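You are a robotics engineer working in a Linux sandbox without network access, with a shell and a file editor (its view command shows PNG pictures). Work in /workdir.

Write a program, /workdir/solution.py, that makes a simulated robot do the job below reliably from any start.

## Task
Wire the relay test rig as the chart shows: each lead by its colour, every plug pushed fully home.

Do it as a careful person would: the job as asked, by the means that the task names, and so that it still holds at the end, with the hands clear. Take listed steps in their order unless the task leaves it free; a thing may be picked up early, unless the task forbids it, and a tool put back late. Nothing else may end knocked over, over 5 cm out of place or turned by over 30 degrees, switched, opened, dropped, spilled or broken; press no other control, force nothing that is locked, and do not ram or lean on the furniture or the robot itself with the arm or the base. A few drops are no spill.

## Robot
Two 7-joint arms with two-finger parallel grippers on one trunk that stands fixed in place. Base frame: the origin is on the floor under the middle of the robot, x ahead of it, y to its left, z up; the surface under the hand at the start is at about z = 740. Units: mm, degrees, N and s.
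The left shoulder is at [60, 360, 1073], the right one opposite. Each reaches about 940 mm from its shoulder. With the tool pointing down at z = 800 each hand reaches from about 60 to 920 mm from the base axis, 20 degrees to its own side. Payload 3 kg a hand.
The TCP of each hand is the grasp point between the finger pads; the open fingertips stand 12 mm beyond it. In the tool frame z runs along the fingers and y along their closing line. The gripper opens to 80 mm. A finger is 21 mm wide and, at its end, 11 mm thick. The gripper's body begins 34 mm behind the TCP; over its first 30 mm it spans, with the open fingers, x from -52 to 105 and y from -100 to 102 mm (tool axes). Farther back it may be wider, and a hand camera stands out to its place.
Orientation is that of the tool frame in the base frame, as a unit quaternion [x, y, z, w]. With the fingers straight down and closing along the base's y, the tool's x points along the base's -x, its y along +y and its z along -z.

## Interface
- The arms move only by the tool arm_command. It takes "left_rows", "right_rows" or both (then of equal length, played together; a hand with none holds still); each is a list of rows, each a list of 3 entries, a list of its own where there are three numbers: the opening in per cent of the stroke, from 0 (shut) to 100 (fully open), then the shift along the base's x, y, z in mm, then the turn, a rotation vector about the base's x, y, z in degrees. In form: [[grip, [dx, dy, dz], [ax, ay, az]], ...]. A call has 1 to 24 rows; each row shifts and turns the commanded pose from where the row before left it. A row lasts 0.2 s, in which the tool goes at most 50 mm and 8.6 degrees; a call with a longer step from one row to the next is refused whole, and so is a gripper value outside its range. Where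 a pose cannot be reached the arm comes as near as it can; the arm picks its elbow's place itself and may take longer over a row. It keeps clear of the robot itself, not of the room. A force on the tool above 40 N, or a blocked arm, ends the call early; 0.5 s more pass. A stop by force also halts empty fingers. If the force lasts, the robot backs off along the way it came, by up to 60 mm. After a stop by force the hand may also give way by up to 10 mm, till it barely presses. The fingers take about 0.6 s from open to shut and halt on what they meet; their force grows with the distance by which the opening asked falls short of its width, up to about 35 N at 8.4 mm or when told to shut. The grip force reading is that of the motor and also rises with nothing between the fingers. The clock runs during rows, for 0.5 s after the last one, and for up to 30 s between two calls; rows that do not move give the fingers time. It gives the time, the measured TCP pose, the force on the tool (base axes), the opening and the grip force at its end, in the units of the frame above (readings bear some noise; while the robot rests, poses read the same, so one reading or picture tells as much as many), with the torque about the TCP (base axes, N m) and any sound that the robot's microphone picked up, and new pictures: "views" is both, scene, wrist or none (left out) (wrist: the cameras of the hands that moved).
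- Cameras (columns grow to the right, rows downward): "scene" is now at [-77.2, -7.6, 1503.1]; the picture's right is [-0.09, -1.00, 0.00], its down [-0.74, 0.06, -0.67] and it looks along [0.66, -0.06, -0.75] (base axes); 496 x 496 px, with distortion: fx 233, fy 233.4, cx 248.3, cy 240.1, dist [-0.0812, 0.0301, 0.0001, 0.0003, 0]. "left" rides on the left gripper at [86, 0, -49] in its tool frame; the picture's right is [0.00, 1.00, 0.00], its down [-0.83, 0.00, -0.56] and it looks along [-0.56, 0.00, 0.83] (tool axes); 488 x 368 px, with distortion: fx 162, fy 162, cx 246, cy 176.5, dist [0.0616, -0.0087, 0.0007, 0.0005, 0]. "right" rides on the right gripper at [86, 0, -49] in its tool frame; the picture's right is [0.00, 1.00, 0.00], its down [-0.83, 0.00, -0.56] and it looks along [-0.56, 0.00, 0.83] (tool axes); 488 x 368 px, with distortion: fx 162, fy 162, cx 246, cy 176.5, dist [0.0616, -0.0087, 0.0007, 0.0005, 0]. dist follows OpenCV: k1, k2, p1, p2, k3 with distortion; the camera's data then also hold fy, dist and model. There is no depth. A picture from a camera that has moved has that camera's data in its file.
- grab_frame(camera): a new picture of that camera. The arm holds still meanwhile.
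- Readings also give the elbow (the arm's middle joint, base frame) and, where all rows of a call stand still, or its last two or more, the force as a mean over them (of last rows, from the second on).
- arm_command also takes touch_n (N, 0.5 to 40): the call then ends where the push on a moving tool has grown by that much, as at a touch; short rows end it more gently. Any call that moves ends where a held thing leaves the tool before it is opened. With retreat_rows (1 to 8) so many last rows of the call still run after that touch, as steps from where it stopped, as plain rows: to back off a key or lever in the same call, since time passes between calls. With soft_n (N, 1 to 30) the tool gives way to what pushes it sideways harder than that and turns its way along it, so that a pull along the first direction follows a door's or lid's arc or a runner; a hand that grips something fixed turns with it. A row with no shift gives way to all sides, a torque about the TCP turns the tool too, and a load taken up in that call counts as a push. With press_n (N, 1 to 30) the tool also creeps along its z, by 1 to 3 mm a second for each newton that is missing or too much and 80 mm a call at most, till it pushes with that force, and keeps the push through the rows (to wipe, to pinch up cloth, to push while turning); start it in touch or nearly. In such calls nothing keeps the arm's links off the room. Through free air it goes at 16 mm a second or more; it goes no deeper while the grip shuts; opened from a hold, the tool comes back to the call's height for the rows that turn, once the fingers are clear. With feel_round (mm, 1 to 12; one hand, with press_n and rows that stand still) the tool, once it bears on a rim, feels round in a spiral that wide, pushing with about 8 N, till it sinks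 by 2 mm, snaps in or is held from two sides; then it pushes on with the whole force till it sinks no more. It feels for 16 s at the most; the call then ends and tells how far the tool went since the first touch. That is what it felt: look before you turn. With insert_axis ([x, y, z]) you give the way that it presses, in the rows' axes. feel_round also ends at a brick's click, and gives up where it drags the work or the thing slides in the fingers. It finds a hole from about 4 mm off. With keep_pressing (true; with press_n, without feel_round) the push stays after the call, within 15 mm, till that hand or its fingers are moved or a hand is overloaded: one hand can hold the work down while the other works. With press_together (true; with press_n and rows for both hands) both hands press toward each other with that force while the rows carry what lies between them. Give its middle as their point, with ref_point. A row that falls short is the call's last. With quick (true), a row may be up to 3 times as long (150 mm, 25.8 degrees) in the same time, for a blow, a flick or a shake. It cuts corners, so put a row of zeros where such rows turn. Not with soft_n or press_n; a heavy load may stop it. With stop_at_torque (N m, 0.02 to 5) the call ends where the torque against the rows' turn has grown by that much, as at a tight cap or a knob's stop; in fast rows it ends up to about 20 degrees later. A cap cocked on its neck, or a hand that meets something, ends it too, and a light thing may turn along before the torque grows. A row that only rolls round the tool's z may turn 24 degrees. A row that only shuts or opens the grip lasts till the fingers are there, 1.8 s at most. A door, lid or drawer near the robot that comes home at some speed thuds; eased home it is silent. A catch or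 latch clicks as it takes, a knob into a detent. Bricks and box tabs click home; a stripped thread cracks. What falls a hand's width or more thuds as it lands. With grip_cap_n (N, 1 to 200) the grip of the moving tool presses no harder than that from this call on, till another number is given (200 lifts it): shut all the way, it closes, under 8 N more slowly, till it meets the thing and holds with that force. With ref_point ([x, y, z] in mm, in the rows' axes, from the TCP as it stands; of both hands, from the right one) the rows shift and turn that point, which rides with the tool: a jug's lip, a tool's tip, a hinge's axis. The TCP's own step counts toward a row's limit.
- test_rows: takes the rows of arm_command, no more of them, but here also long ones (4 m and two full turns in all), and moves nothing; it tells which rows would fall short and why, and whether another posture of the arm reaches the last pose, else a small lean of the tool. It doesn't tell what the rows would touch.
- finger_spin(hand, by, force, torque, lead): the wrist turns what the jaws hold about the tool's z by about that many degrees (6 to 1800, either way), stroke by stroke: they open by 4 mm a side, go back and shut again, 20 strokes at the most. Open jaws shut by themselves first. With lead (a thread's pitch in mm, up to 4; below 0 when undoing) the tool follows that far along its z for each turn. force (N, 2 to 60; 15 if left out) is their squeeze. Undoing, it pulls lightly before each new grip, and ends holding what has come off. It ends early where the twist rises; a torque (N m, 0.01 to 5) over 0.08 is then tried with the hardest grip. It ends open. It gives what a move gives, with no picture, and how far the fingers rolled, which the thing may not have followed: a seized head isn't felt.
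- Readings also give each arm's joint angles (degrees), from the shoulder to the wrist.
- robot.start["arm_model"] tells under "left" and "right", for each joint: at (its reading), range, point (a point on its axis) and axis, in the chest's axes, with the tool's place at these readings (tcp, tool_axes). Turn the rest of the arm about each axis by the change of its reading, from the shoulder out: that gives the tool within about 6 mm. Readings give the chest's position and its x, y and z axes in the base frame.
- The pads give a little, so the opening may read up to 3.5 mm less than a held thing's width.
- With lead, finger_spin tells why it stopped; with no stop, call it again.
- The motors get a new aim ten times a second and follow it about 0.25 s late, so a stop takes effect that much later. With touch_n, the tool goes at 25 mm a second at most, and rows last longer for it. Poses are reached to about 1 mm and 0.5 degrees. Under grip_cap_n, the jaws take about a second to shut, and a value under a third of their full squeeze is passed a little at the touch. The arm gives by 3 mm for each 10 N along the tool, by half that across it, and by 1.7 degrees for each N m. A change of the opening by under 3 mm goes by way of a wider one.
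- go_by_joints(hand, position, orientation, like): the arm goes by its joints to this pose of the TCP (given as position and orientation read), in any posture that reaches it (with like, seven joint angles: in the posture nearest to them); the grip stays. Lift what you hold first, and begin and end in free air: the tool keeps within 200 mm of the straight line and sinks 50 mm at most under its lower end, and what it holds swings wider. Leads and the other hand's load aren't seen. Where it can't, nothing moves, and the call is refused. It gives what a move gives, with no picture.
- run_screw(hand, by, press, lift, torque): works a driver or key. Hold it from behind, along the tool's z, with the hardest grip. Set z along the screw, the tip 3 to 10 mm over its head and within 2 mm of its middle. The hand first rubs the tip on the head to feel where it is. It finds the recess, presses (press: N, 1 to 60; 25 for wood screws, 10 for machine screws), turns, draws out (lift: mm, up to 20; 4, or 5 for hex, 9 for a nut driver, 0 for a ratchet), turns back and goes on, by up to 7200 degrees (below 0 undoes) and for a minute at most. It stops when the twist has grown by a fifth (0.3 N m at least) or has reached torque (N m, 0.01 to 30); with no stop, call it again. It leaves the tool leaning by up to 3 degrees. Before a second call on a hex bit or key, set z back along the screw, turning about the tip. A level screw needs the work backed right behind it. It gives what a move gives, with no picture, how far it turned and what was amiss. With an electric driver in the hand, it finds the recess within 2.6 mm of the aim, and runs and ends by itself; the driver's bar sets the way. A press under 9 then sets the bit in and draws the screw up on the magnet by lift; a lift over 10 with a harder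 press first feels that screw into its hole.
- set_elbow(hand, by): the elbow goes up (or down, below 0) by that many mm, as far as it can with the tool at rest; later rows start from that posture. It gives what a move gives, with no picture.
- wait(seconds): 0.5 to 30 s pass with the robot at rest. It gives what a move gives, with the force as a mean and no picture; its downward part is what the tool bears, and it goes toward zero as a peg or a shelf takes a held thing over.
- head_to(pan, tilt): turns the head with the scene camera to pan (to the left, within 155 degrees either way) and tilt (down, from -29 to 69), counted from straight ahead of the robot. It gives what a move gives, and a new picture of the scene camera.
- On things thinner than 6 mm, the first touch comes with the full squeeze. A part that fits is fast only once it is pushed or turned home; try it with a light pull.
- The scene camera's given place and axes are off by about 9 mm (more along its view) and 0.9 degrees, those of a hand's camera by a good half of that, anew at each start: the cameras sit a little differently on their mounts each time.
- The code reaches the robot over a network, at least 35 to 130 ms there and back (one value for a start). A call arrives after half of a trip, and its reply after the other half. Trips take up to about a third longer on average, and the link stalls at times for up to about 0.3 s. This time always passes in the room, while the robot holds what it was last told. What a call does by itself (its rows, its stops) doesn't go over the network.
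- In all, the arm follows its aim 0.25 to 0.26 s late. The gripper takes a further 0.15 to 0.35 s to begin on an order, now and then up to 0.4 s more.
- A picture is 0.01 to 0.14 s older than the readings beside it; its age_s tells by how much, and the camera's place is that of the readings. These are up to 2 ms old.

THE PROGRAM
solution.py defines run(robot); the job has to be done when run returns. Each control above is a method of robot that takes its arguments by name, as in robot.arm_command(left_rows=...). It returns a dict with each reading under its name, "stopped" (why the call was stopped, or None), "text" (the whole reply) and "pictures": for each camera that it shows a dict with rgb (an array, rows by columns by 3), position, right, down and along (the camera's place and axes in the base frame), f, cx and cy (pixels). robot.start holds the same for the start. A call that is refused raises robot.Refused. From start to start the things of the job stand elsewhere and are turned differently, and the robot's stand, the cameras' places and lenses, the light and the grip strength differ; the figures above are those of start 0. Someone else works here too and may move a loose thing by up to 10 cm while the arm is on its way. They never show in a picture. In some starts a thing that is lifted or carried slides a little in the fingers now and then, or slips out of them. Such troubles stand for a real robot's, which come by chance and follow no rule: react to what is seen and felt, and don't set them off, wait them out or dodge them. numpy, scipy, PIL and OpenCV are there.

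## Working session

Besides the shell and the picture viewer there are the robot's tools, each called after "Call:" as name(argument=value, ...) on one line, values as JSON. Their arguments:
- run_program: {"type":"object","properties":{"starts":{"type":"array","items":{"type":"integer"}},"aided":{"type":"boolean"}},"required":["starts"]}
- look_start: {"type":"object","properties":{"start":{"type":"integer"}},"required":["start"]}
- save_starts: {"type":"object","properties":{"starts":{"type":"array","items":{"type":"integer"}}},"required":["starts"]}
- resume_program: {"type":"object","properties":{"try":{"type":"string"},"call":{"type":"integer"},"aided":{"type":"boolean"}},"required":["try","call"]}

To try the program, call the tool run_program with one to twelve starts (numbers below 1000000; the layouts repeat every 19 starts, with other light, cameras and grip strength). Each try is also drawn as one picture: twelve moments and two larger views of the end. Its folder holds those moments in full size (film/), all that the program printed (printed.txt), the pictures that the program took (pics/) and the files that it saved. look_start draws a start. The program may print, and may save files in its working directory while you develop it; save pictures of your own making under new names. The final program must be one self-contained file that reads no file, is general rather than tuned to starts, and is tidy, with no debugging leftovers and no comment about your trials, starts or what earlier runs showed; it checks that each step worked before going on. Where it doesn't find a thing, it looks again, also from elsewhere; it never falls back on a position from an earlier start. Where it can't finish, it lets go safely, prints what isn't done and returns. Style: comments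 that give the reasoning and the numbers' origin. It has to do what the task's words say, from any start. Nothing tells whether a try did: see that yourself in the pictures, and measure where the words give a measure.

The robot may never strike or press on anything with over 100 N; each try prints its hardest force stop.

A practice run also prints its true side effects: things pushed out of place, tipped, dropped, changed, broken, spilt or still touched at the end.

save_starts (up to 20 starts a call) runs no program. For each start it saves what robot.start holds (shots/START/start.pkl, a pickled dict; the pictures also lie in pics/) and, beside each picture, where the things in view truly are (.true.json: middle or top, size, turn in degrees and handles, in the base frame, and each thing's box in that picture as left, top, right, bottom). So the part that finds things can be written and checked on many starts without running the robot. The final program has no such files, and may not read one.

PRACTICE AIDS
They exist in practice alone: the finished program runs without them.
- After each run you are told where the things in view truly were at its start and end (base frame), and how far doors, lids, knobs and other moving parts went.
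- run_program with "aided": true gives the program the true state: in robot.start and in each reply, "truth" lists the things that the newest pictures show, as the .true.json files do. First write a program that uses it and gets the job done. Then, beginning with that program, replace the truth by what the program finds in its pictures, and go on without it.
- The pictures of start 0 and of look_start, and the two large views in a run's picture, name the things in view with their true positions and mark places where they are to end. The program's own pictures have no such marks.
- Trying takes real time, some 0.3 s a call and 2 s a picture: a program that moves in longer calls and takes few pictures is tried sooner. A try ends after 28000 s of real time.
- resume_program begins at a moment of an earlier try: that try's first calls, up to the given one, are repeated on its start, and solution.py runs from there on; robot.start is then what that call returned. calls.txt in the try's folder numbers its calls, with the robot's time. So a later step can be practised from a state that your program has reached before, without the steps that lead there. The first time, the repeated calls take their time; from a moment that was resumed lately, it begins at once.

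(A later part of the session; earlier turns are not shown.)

View /workdir/tmp/c.png

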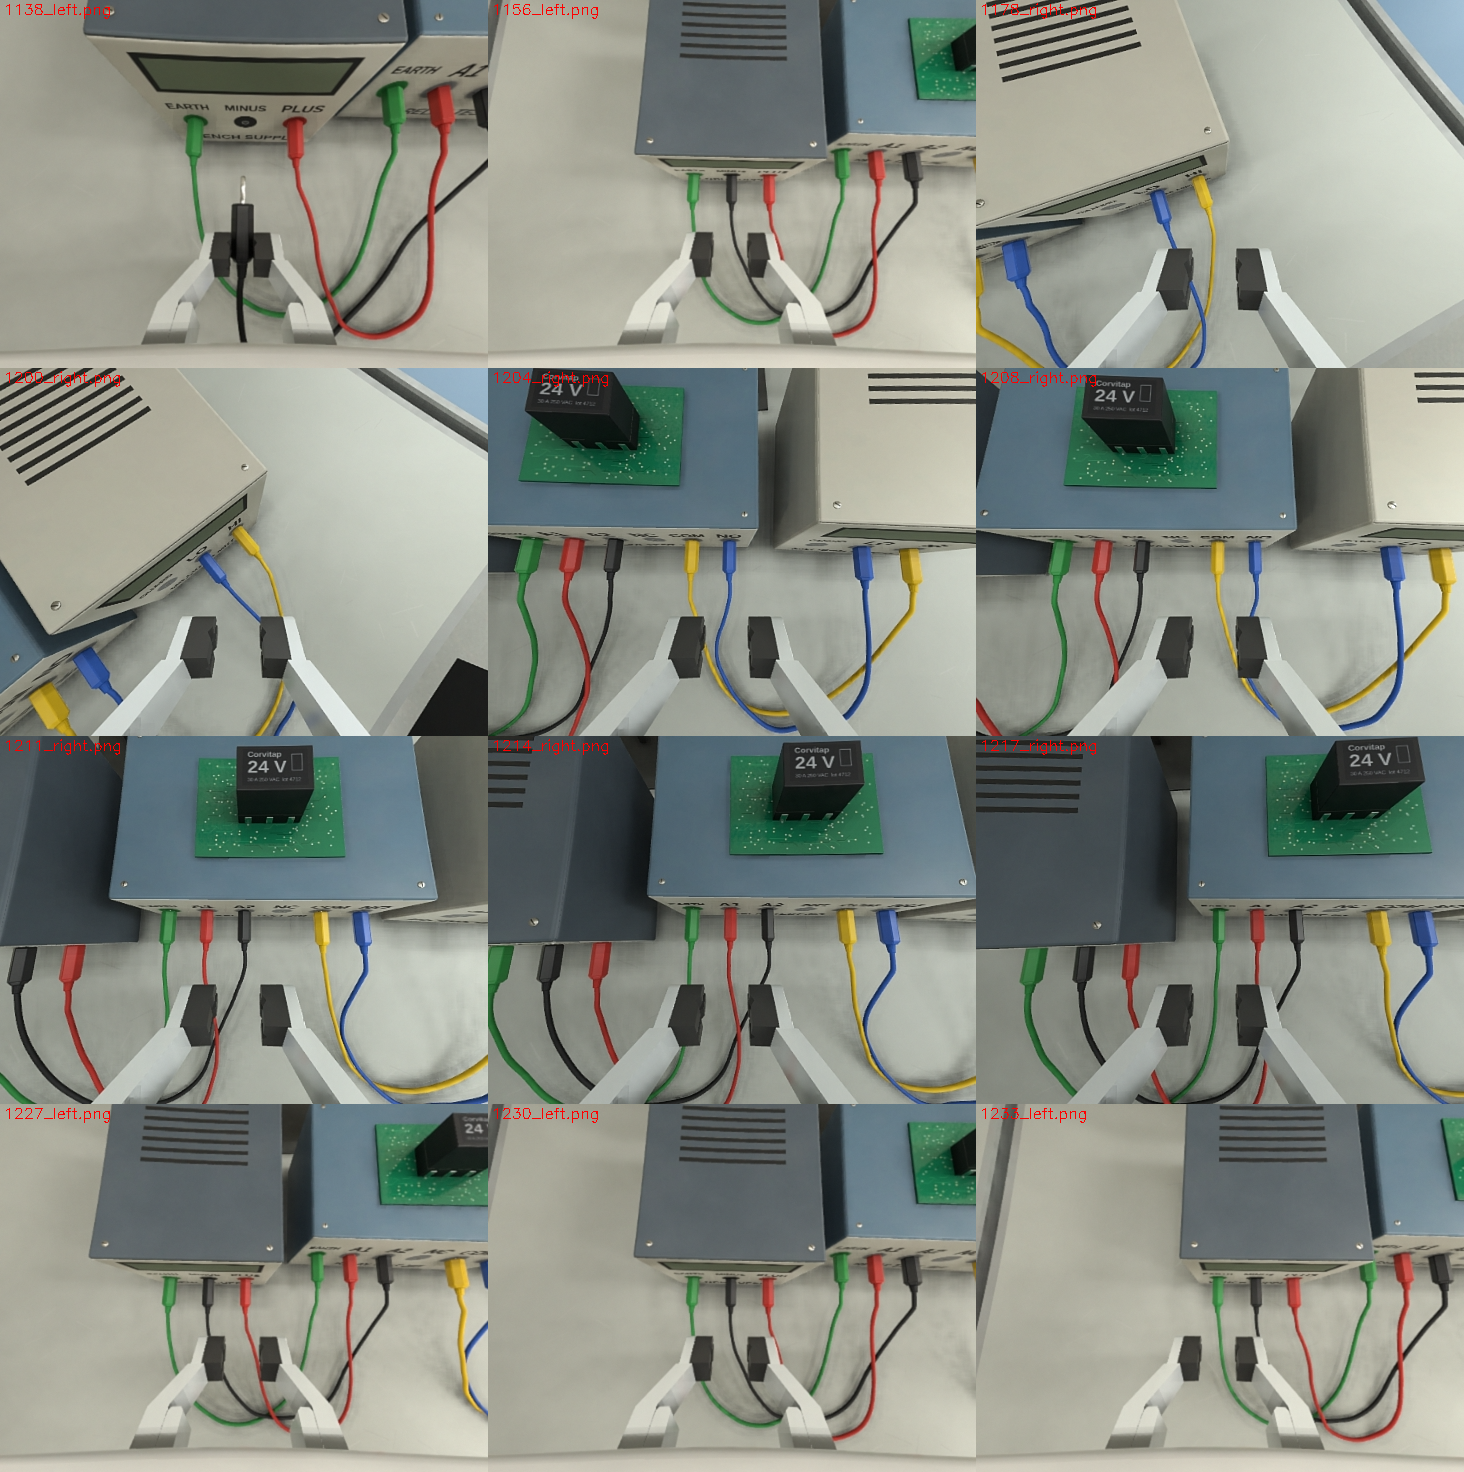

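```bash
cd /workdir; sed -n 1292,1318p solution.py; for d in runs/042_start*; do echo $d $(ls $d/pics/*.png | xargs -n1 basename | sort -n | head -14 | tr '\n' ' '); done; cmp runs/042_start19008/solution.py solution.py && echo "run 042 used this file"
cd dev; cat > charts042.py <<'E'
import glob,cv2,numpy as np
P=sorted(glob.glob('/workdir/runs/042_start19008/pics/*.png'),key=lambda p:int(p.split('/')[-1].split('_')[0]))[:20]
ims=[]
for p in P:
    im=cv2.resize(cv2.imread(p),(366,276)); cv2.putText(im,p.split('/')[-1],(3,14),0,0.5,(0,0,255),1); ims.append(im)
cv2.imwrite('/workdir/tmp/c.png',np.vstack([np.hstack(ims[i:i+4]) for i in range(0,20,4)]))
E
python3 charts042.py
```

```text
            pooled = [view for view in views[-16:] if view]
            boxes = locate(pooled, front, {arm.side: arm.mount for arm in self.arms})
            if boxes:
                break
        else:
            return False
        self.boxes, self.bench = boxes, Bench(boxes)
        for arm in self.arms:      # the chart's foot begins 245 mm behind the panels
            arm.chain.boxes, arm.fence = boxes, self.bench.middle[0] + 40
        for view in pooled:
            view.mask_fingers()
        self.bench.update(pooled)
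        return True

    def read_wiring(self):
        jig = self.boxes[0]
        for arm, dx, dy, z in ((0, -20, 30, 340), (0, -70, 60, 320), (1, -20, -30, 340), (1, -90, -60, 360)):
            view = self.look_from(self.arms[arm], Pose(at_height(jig.pose[:2] + (dx, dy), TABLE + z), 0.0, 80.0))
            chart = view and read_chart(view, jig)
            if chart:
                named = {box.name: box for box in self.boxes}
                self.wiring = {colour: [Socket(named[name], k) for name, k in ends] for colour, ends in chart.items()}
                return True
        return False

    def overview(self, arm, spots, z=HIGH + 40):
        """Looks down from spots: ahead of the panels' middle and toward the arm's side.
runs/042_start19000 000_left.png 000_right.png 000_scene.png 023_right.png 026_right.png 030_right.png 033_right.png 044_left.png 047_left.png 051_left.png 054_left.png 059_left.png 063_left.png 067_left.png
runs/042_start19001 000_left.png 000_right.png 000_scene.png 023_right.png 026_right.png 030_right.png 033_right.png 044_left.png 047_left.png 051_left.png 054_left.png 059_left.png 063_left.png 067_left.png
runs/042_start19002 000_left.png 000_right.png 000_scene.png 024_right.png 027_right.png 031_right.png 034_right.png 044_left.png 048_left.png 051_left.png 055_left.png 059_left.png 067_right.png 071_right.png
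runs/042_start19004 000_left.png 000_right.png 000_scene.png 023_right.png 026_right.png 030_right.png 033_right.png 044_left.png 047_left.png 051_left.png 054_left.png 059_left.png 076_right.png 079_right.png
runs/042_start19005 000_left.png 000_right.png 000_scene.png 023_right.png 026_right.png 030_right.png 033_right.png 044_left.png 047_left.png 051_left.png 054_left.png 058_left.png 062_left.png 067_left.png
runs/042_start19007 000_left.png 000_right.png 000_scene.png 023_right.png 026_right.png 030_right.png 033_right.png 045_left.png 048_left.png 052_left.png 055_left.png 060_left.png 064_left.png 068_left.png
runs/042_start19008 000_left.png 000_right.png 000_scene.png 024_right.png 027_right.png 031_right.png 038_right.png 048_left.png 051_left.png 055_left.png 058_left.png 063_left.png 067_left.png 071_left.png
runs/042_start19011 000_left.png 000_right.png 000_scene.png 023_right.png 026_right.png 030_right.png 035_right.png 046_left.png 049_left.png 053_left.png 056_left.png 060_left.png 064_left.png 068_left.png
runs/042_start19013 000_left.png 000_right.png 000_scene.png 023_right.png 026_right.png 030_right.png 033_right.png 044_left.png 047_left.png 051_left.png 054_left.png 058_left.png 062_left.png 066_left.png
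runs/042_start19014 000_left.png 000_right.png 000_scene.png 023_right.png 026_right.png 030_right.png 033_right.png 044_left.png 047_left.png 051_left.png 054_left.png 059_left.png 068_right.png 072_right.png
runs/042_start19017 000_left.png 000_right.png 000_scene.png 027_right.png 031_right.png 034_right.png 043_right.png 054_left.png 057_left.png 061_left.png 064_left.png 068_left.png 080_right.png 083_right.png
runs/042_start19018 000_left.png 000_right.png 000_scene.png 023_right.png 026_right.png 030_right.png 033_right.png 044_left.png 047_left.png 051_left.png 054_left.png 059_left.png 063_left.png 067_left.png
run 042 used this file
```

View /workdir/tmp/c.png

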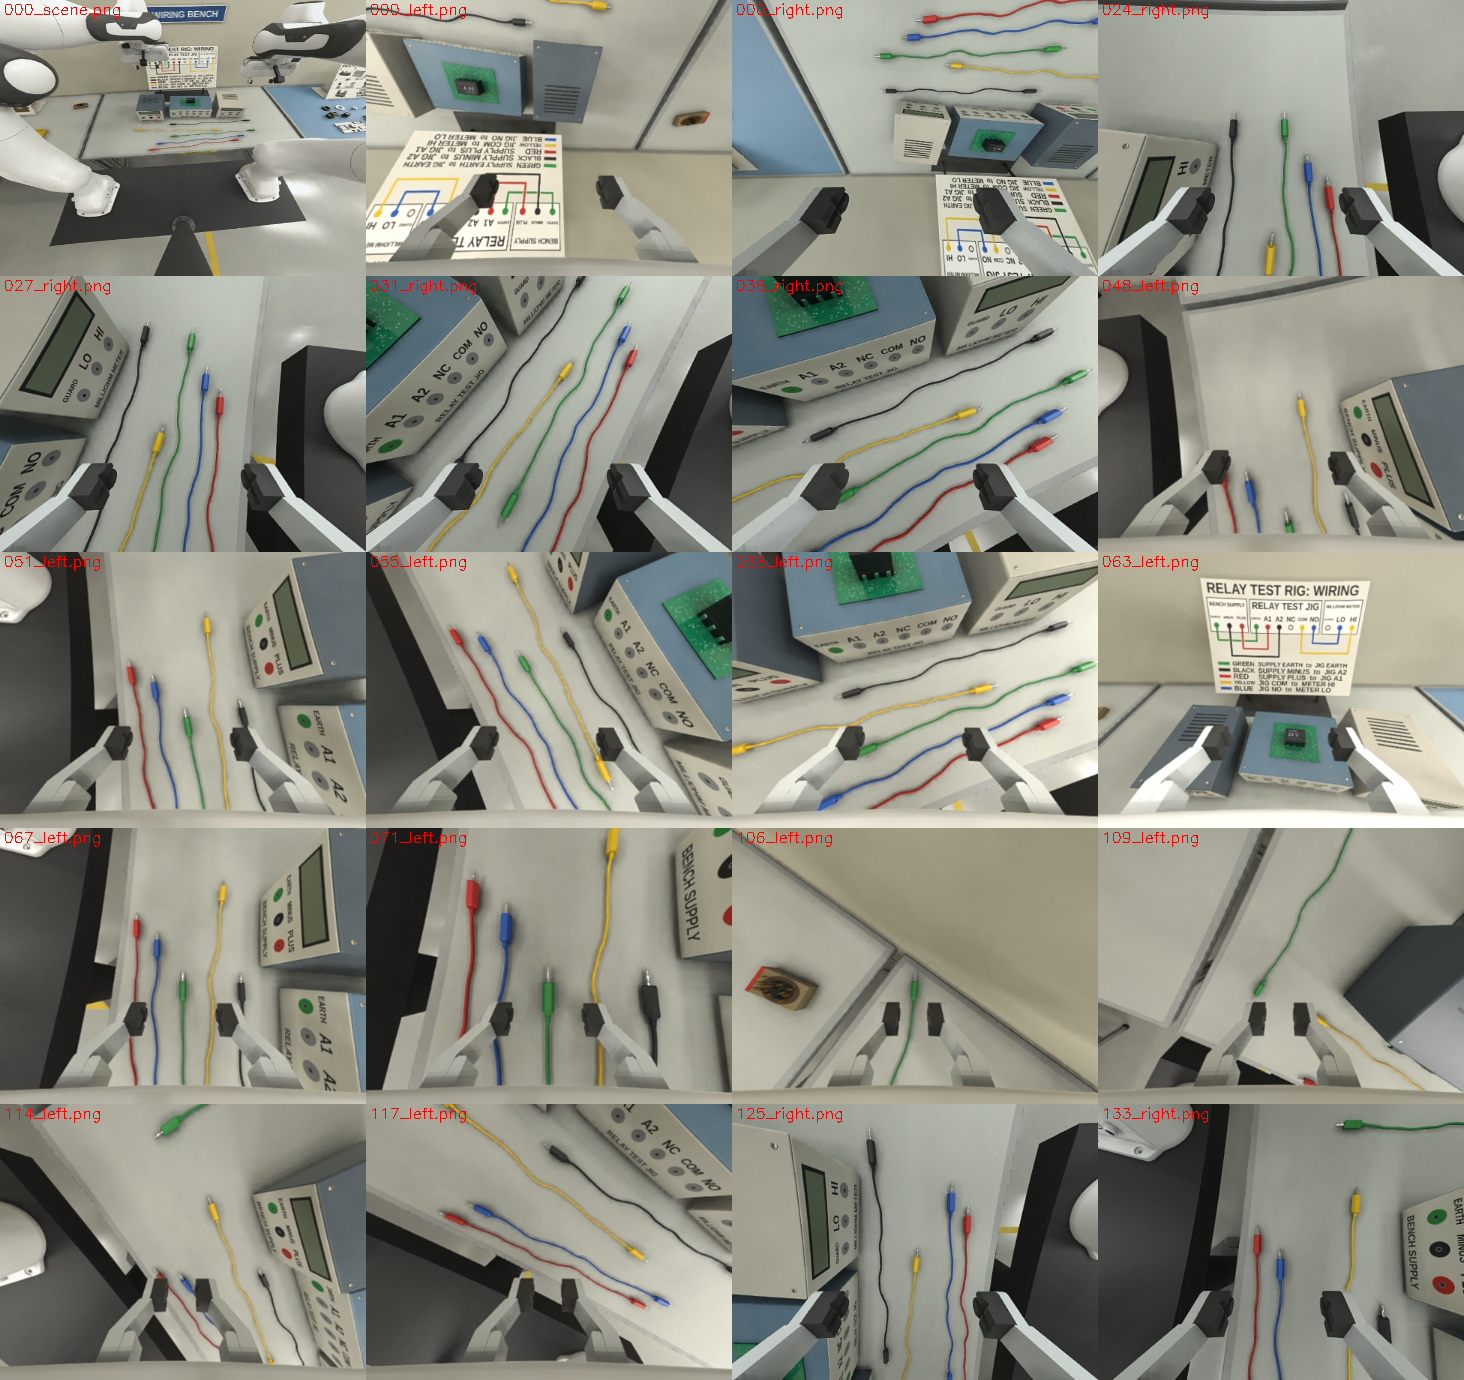

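```bash
cd /workdir/dev; cat > charts042.py <<'E'
import glob,cv2,numpy as np
ims=[]
for d in sorted(glob.glob('/workdir/runs/042_start*')):
    p=sorted(glob.glob(d+'/pics/*.png'),key=lambda p:int(p.split('/')[-1].split('_')[0]))[11]
    im=cv2.resize(cv2.imread(p)[10:210,115:365],None,fx=1.9,fy=1.9,interpolation=cv2.INTER_CUBIC)
    cv2.putText(im,d.split('start')[-1],(3,14),0,0.5,(0,0,255),1); ims.append(im)
cv2.imwrite('/workdir/tmp/c.png',np.vstack([np.hstack(ims[i:i+3]) for i in range(0,12,3)]))
E
python3 charts042.py; cd ..; cmp solution.py tmp/final2.py && echo same
```

```text
same
```

View /workdir/tmp/c.png

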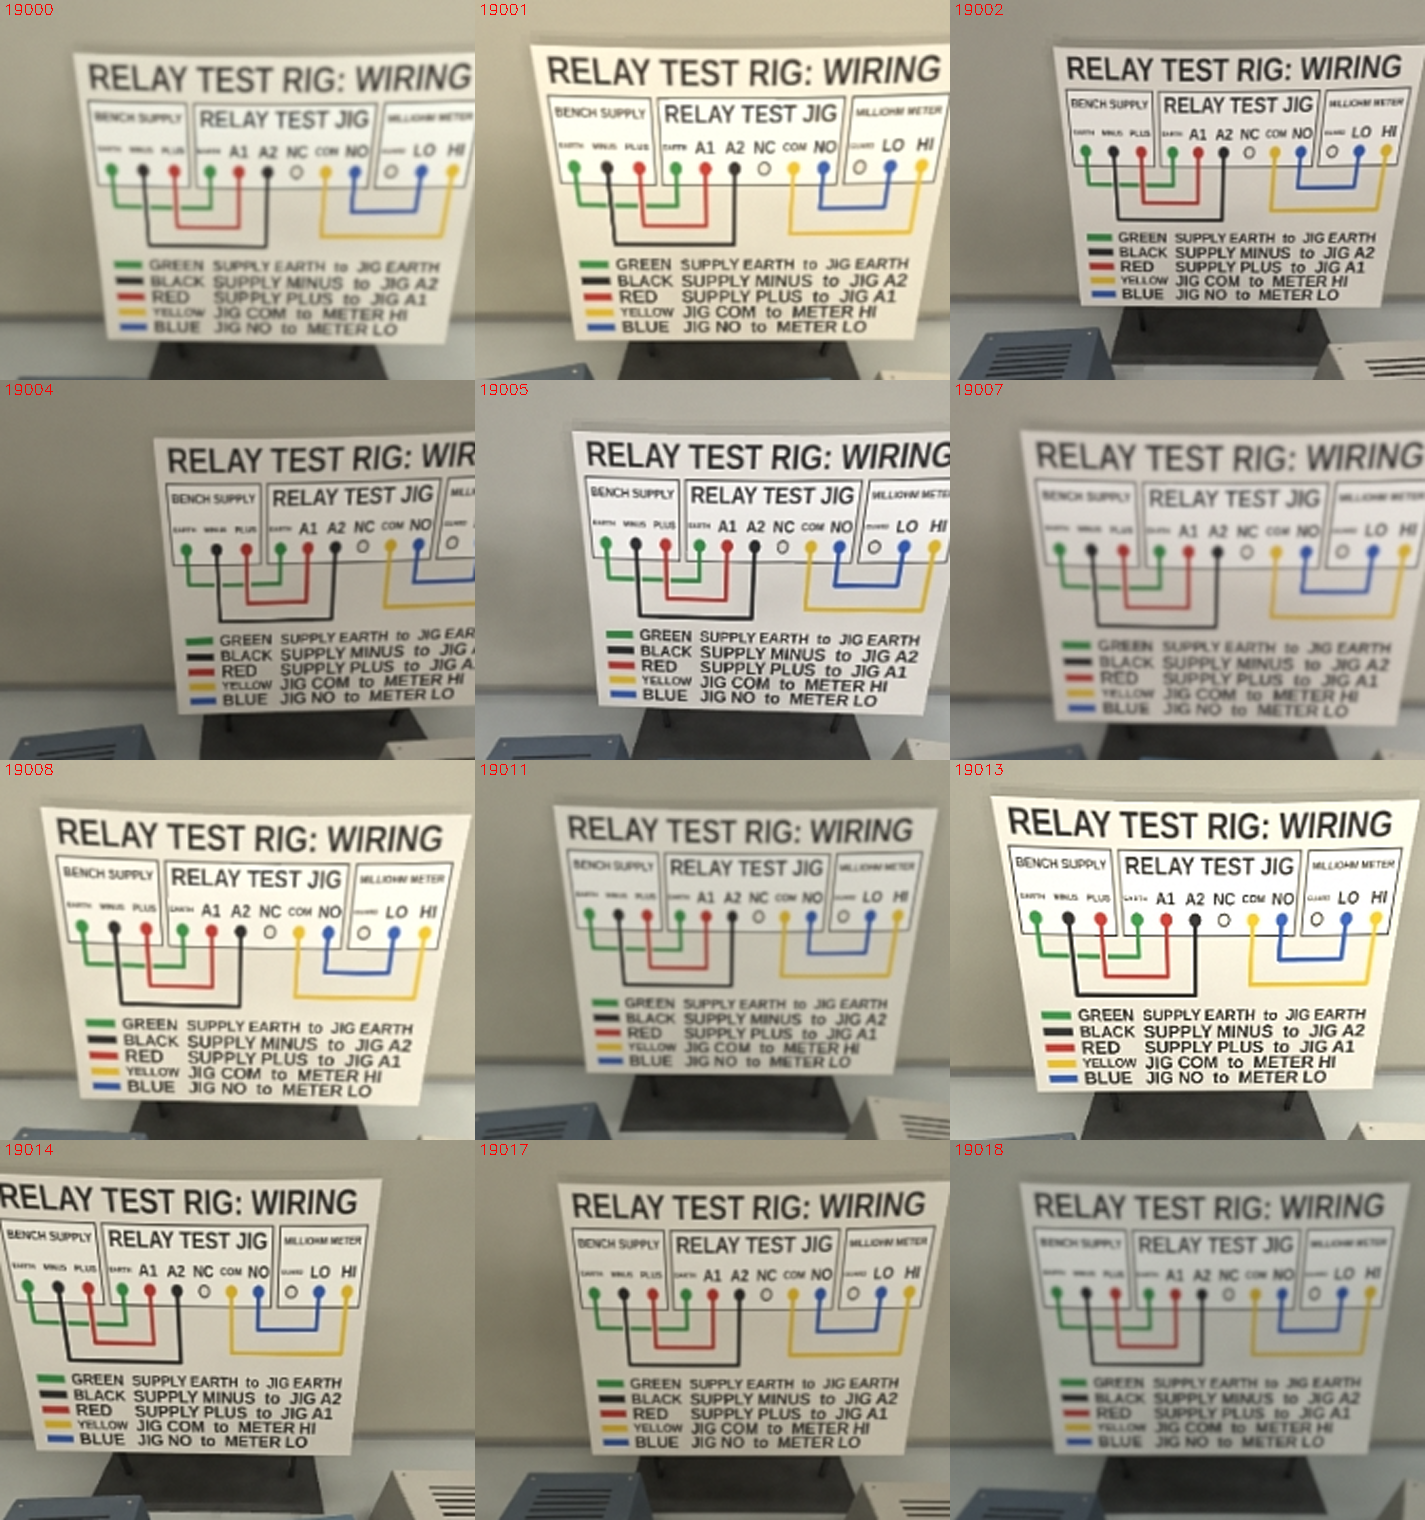

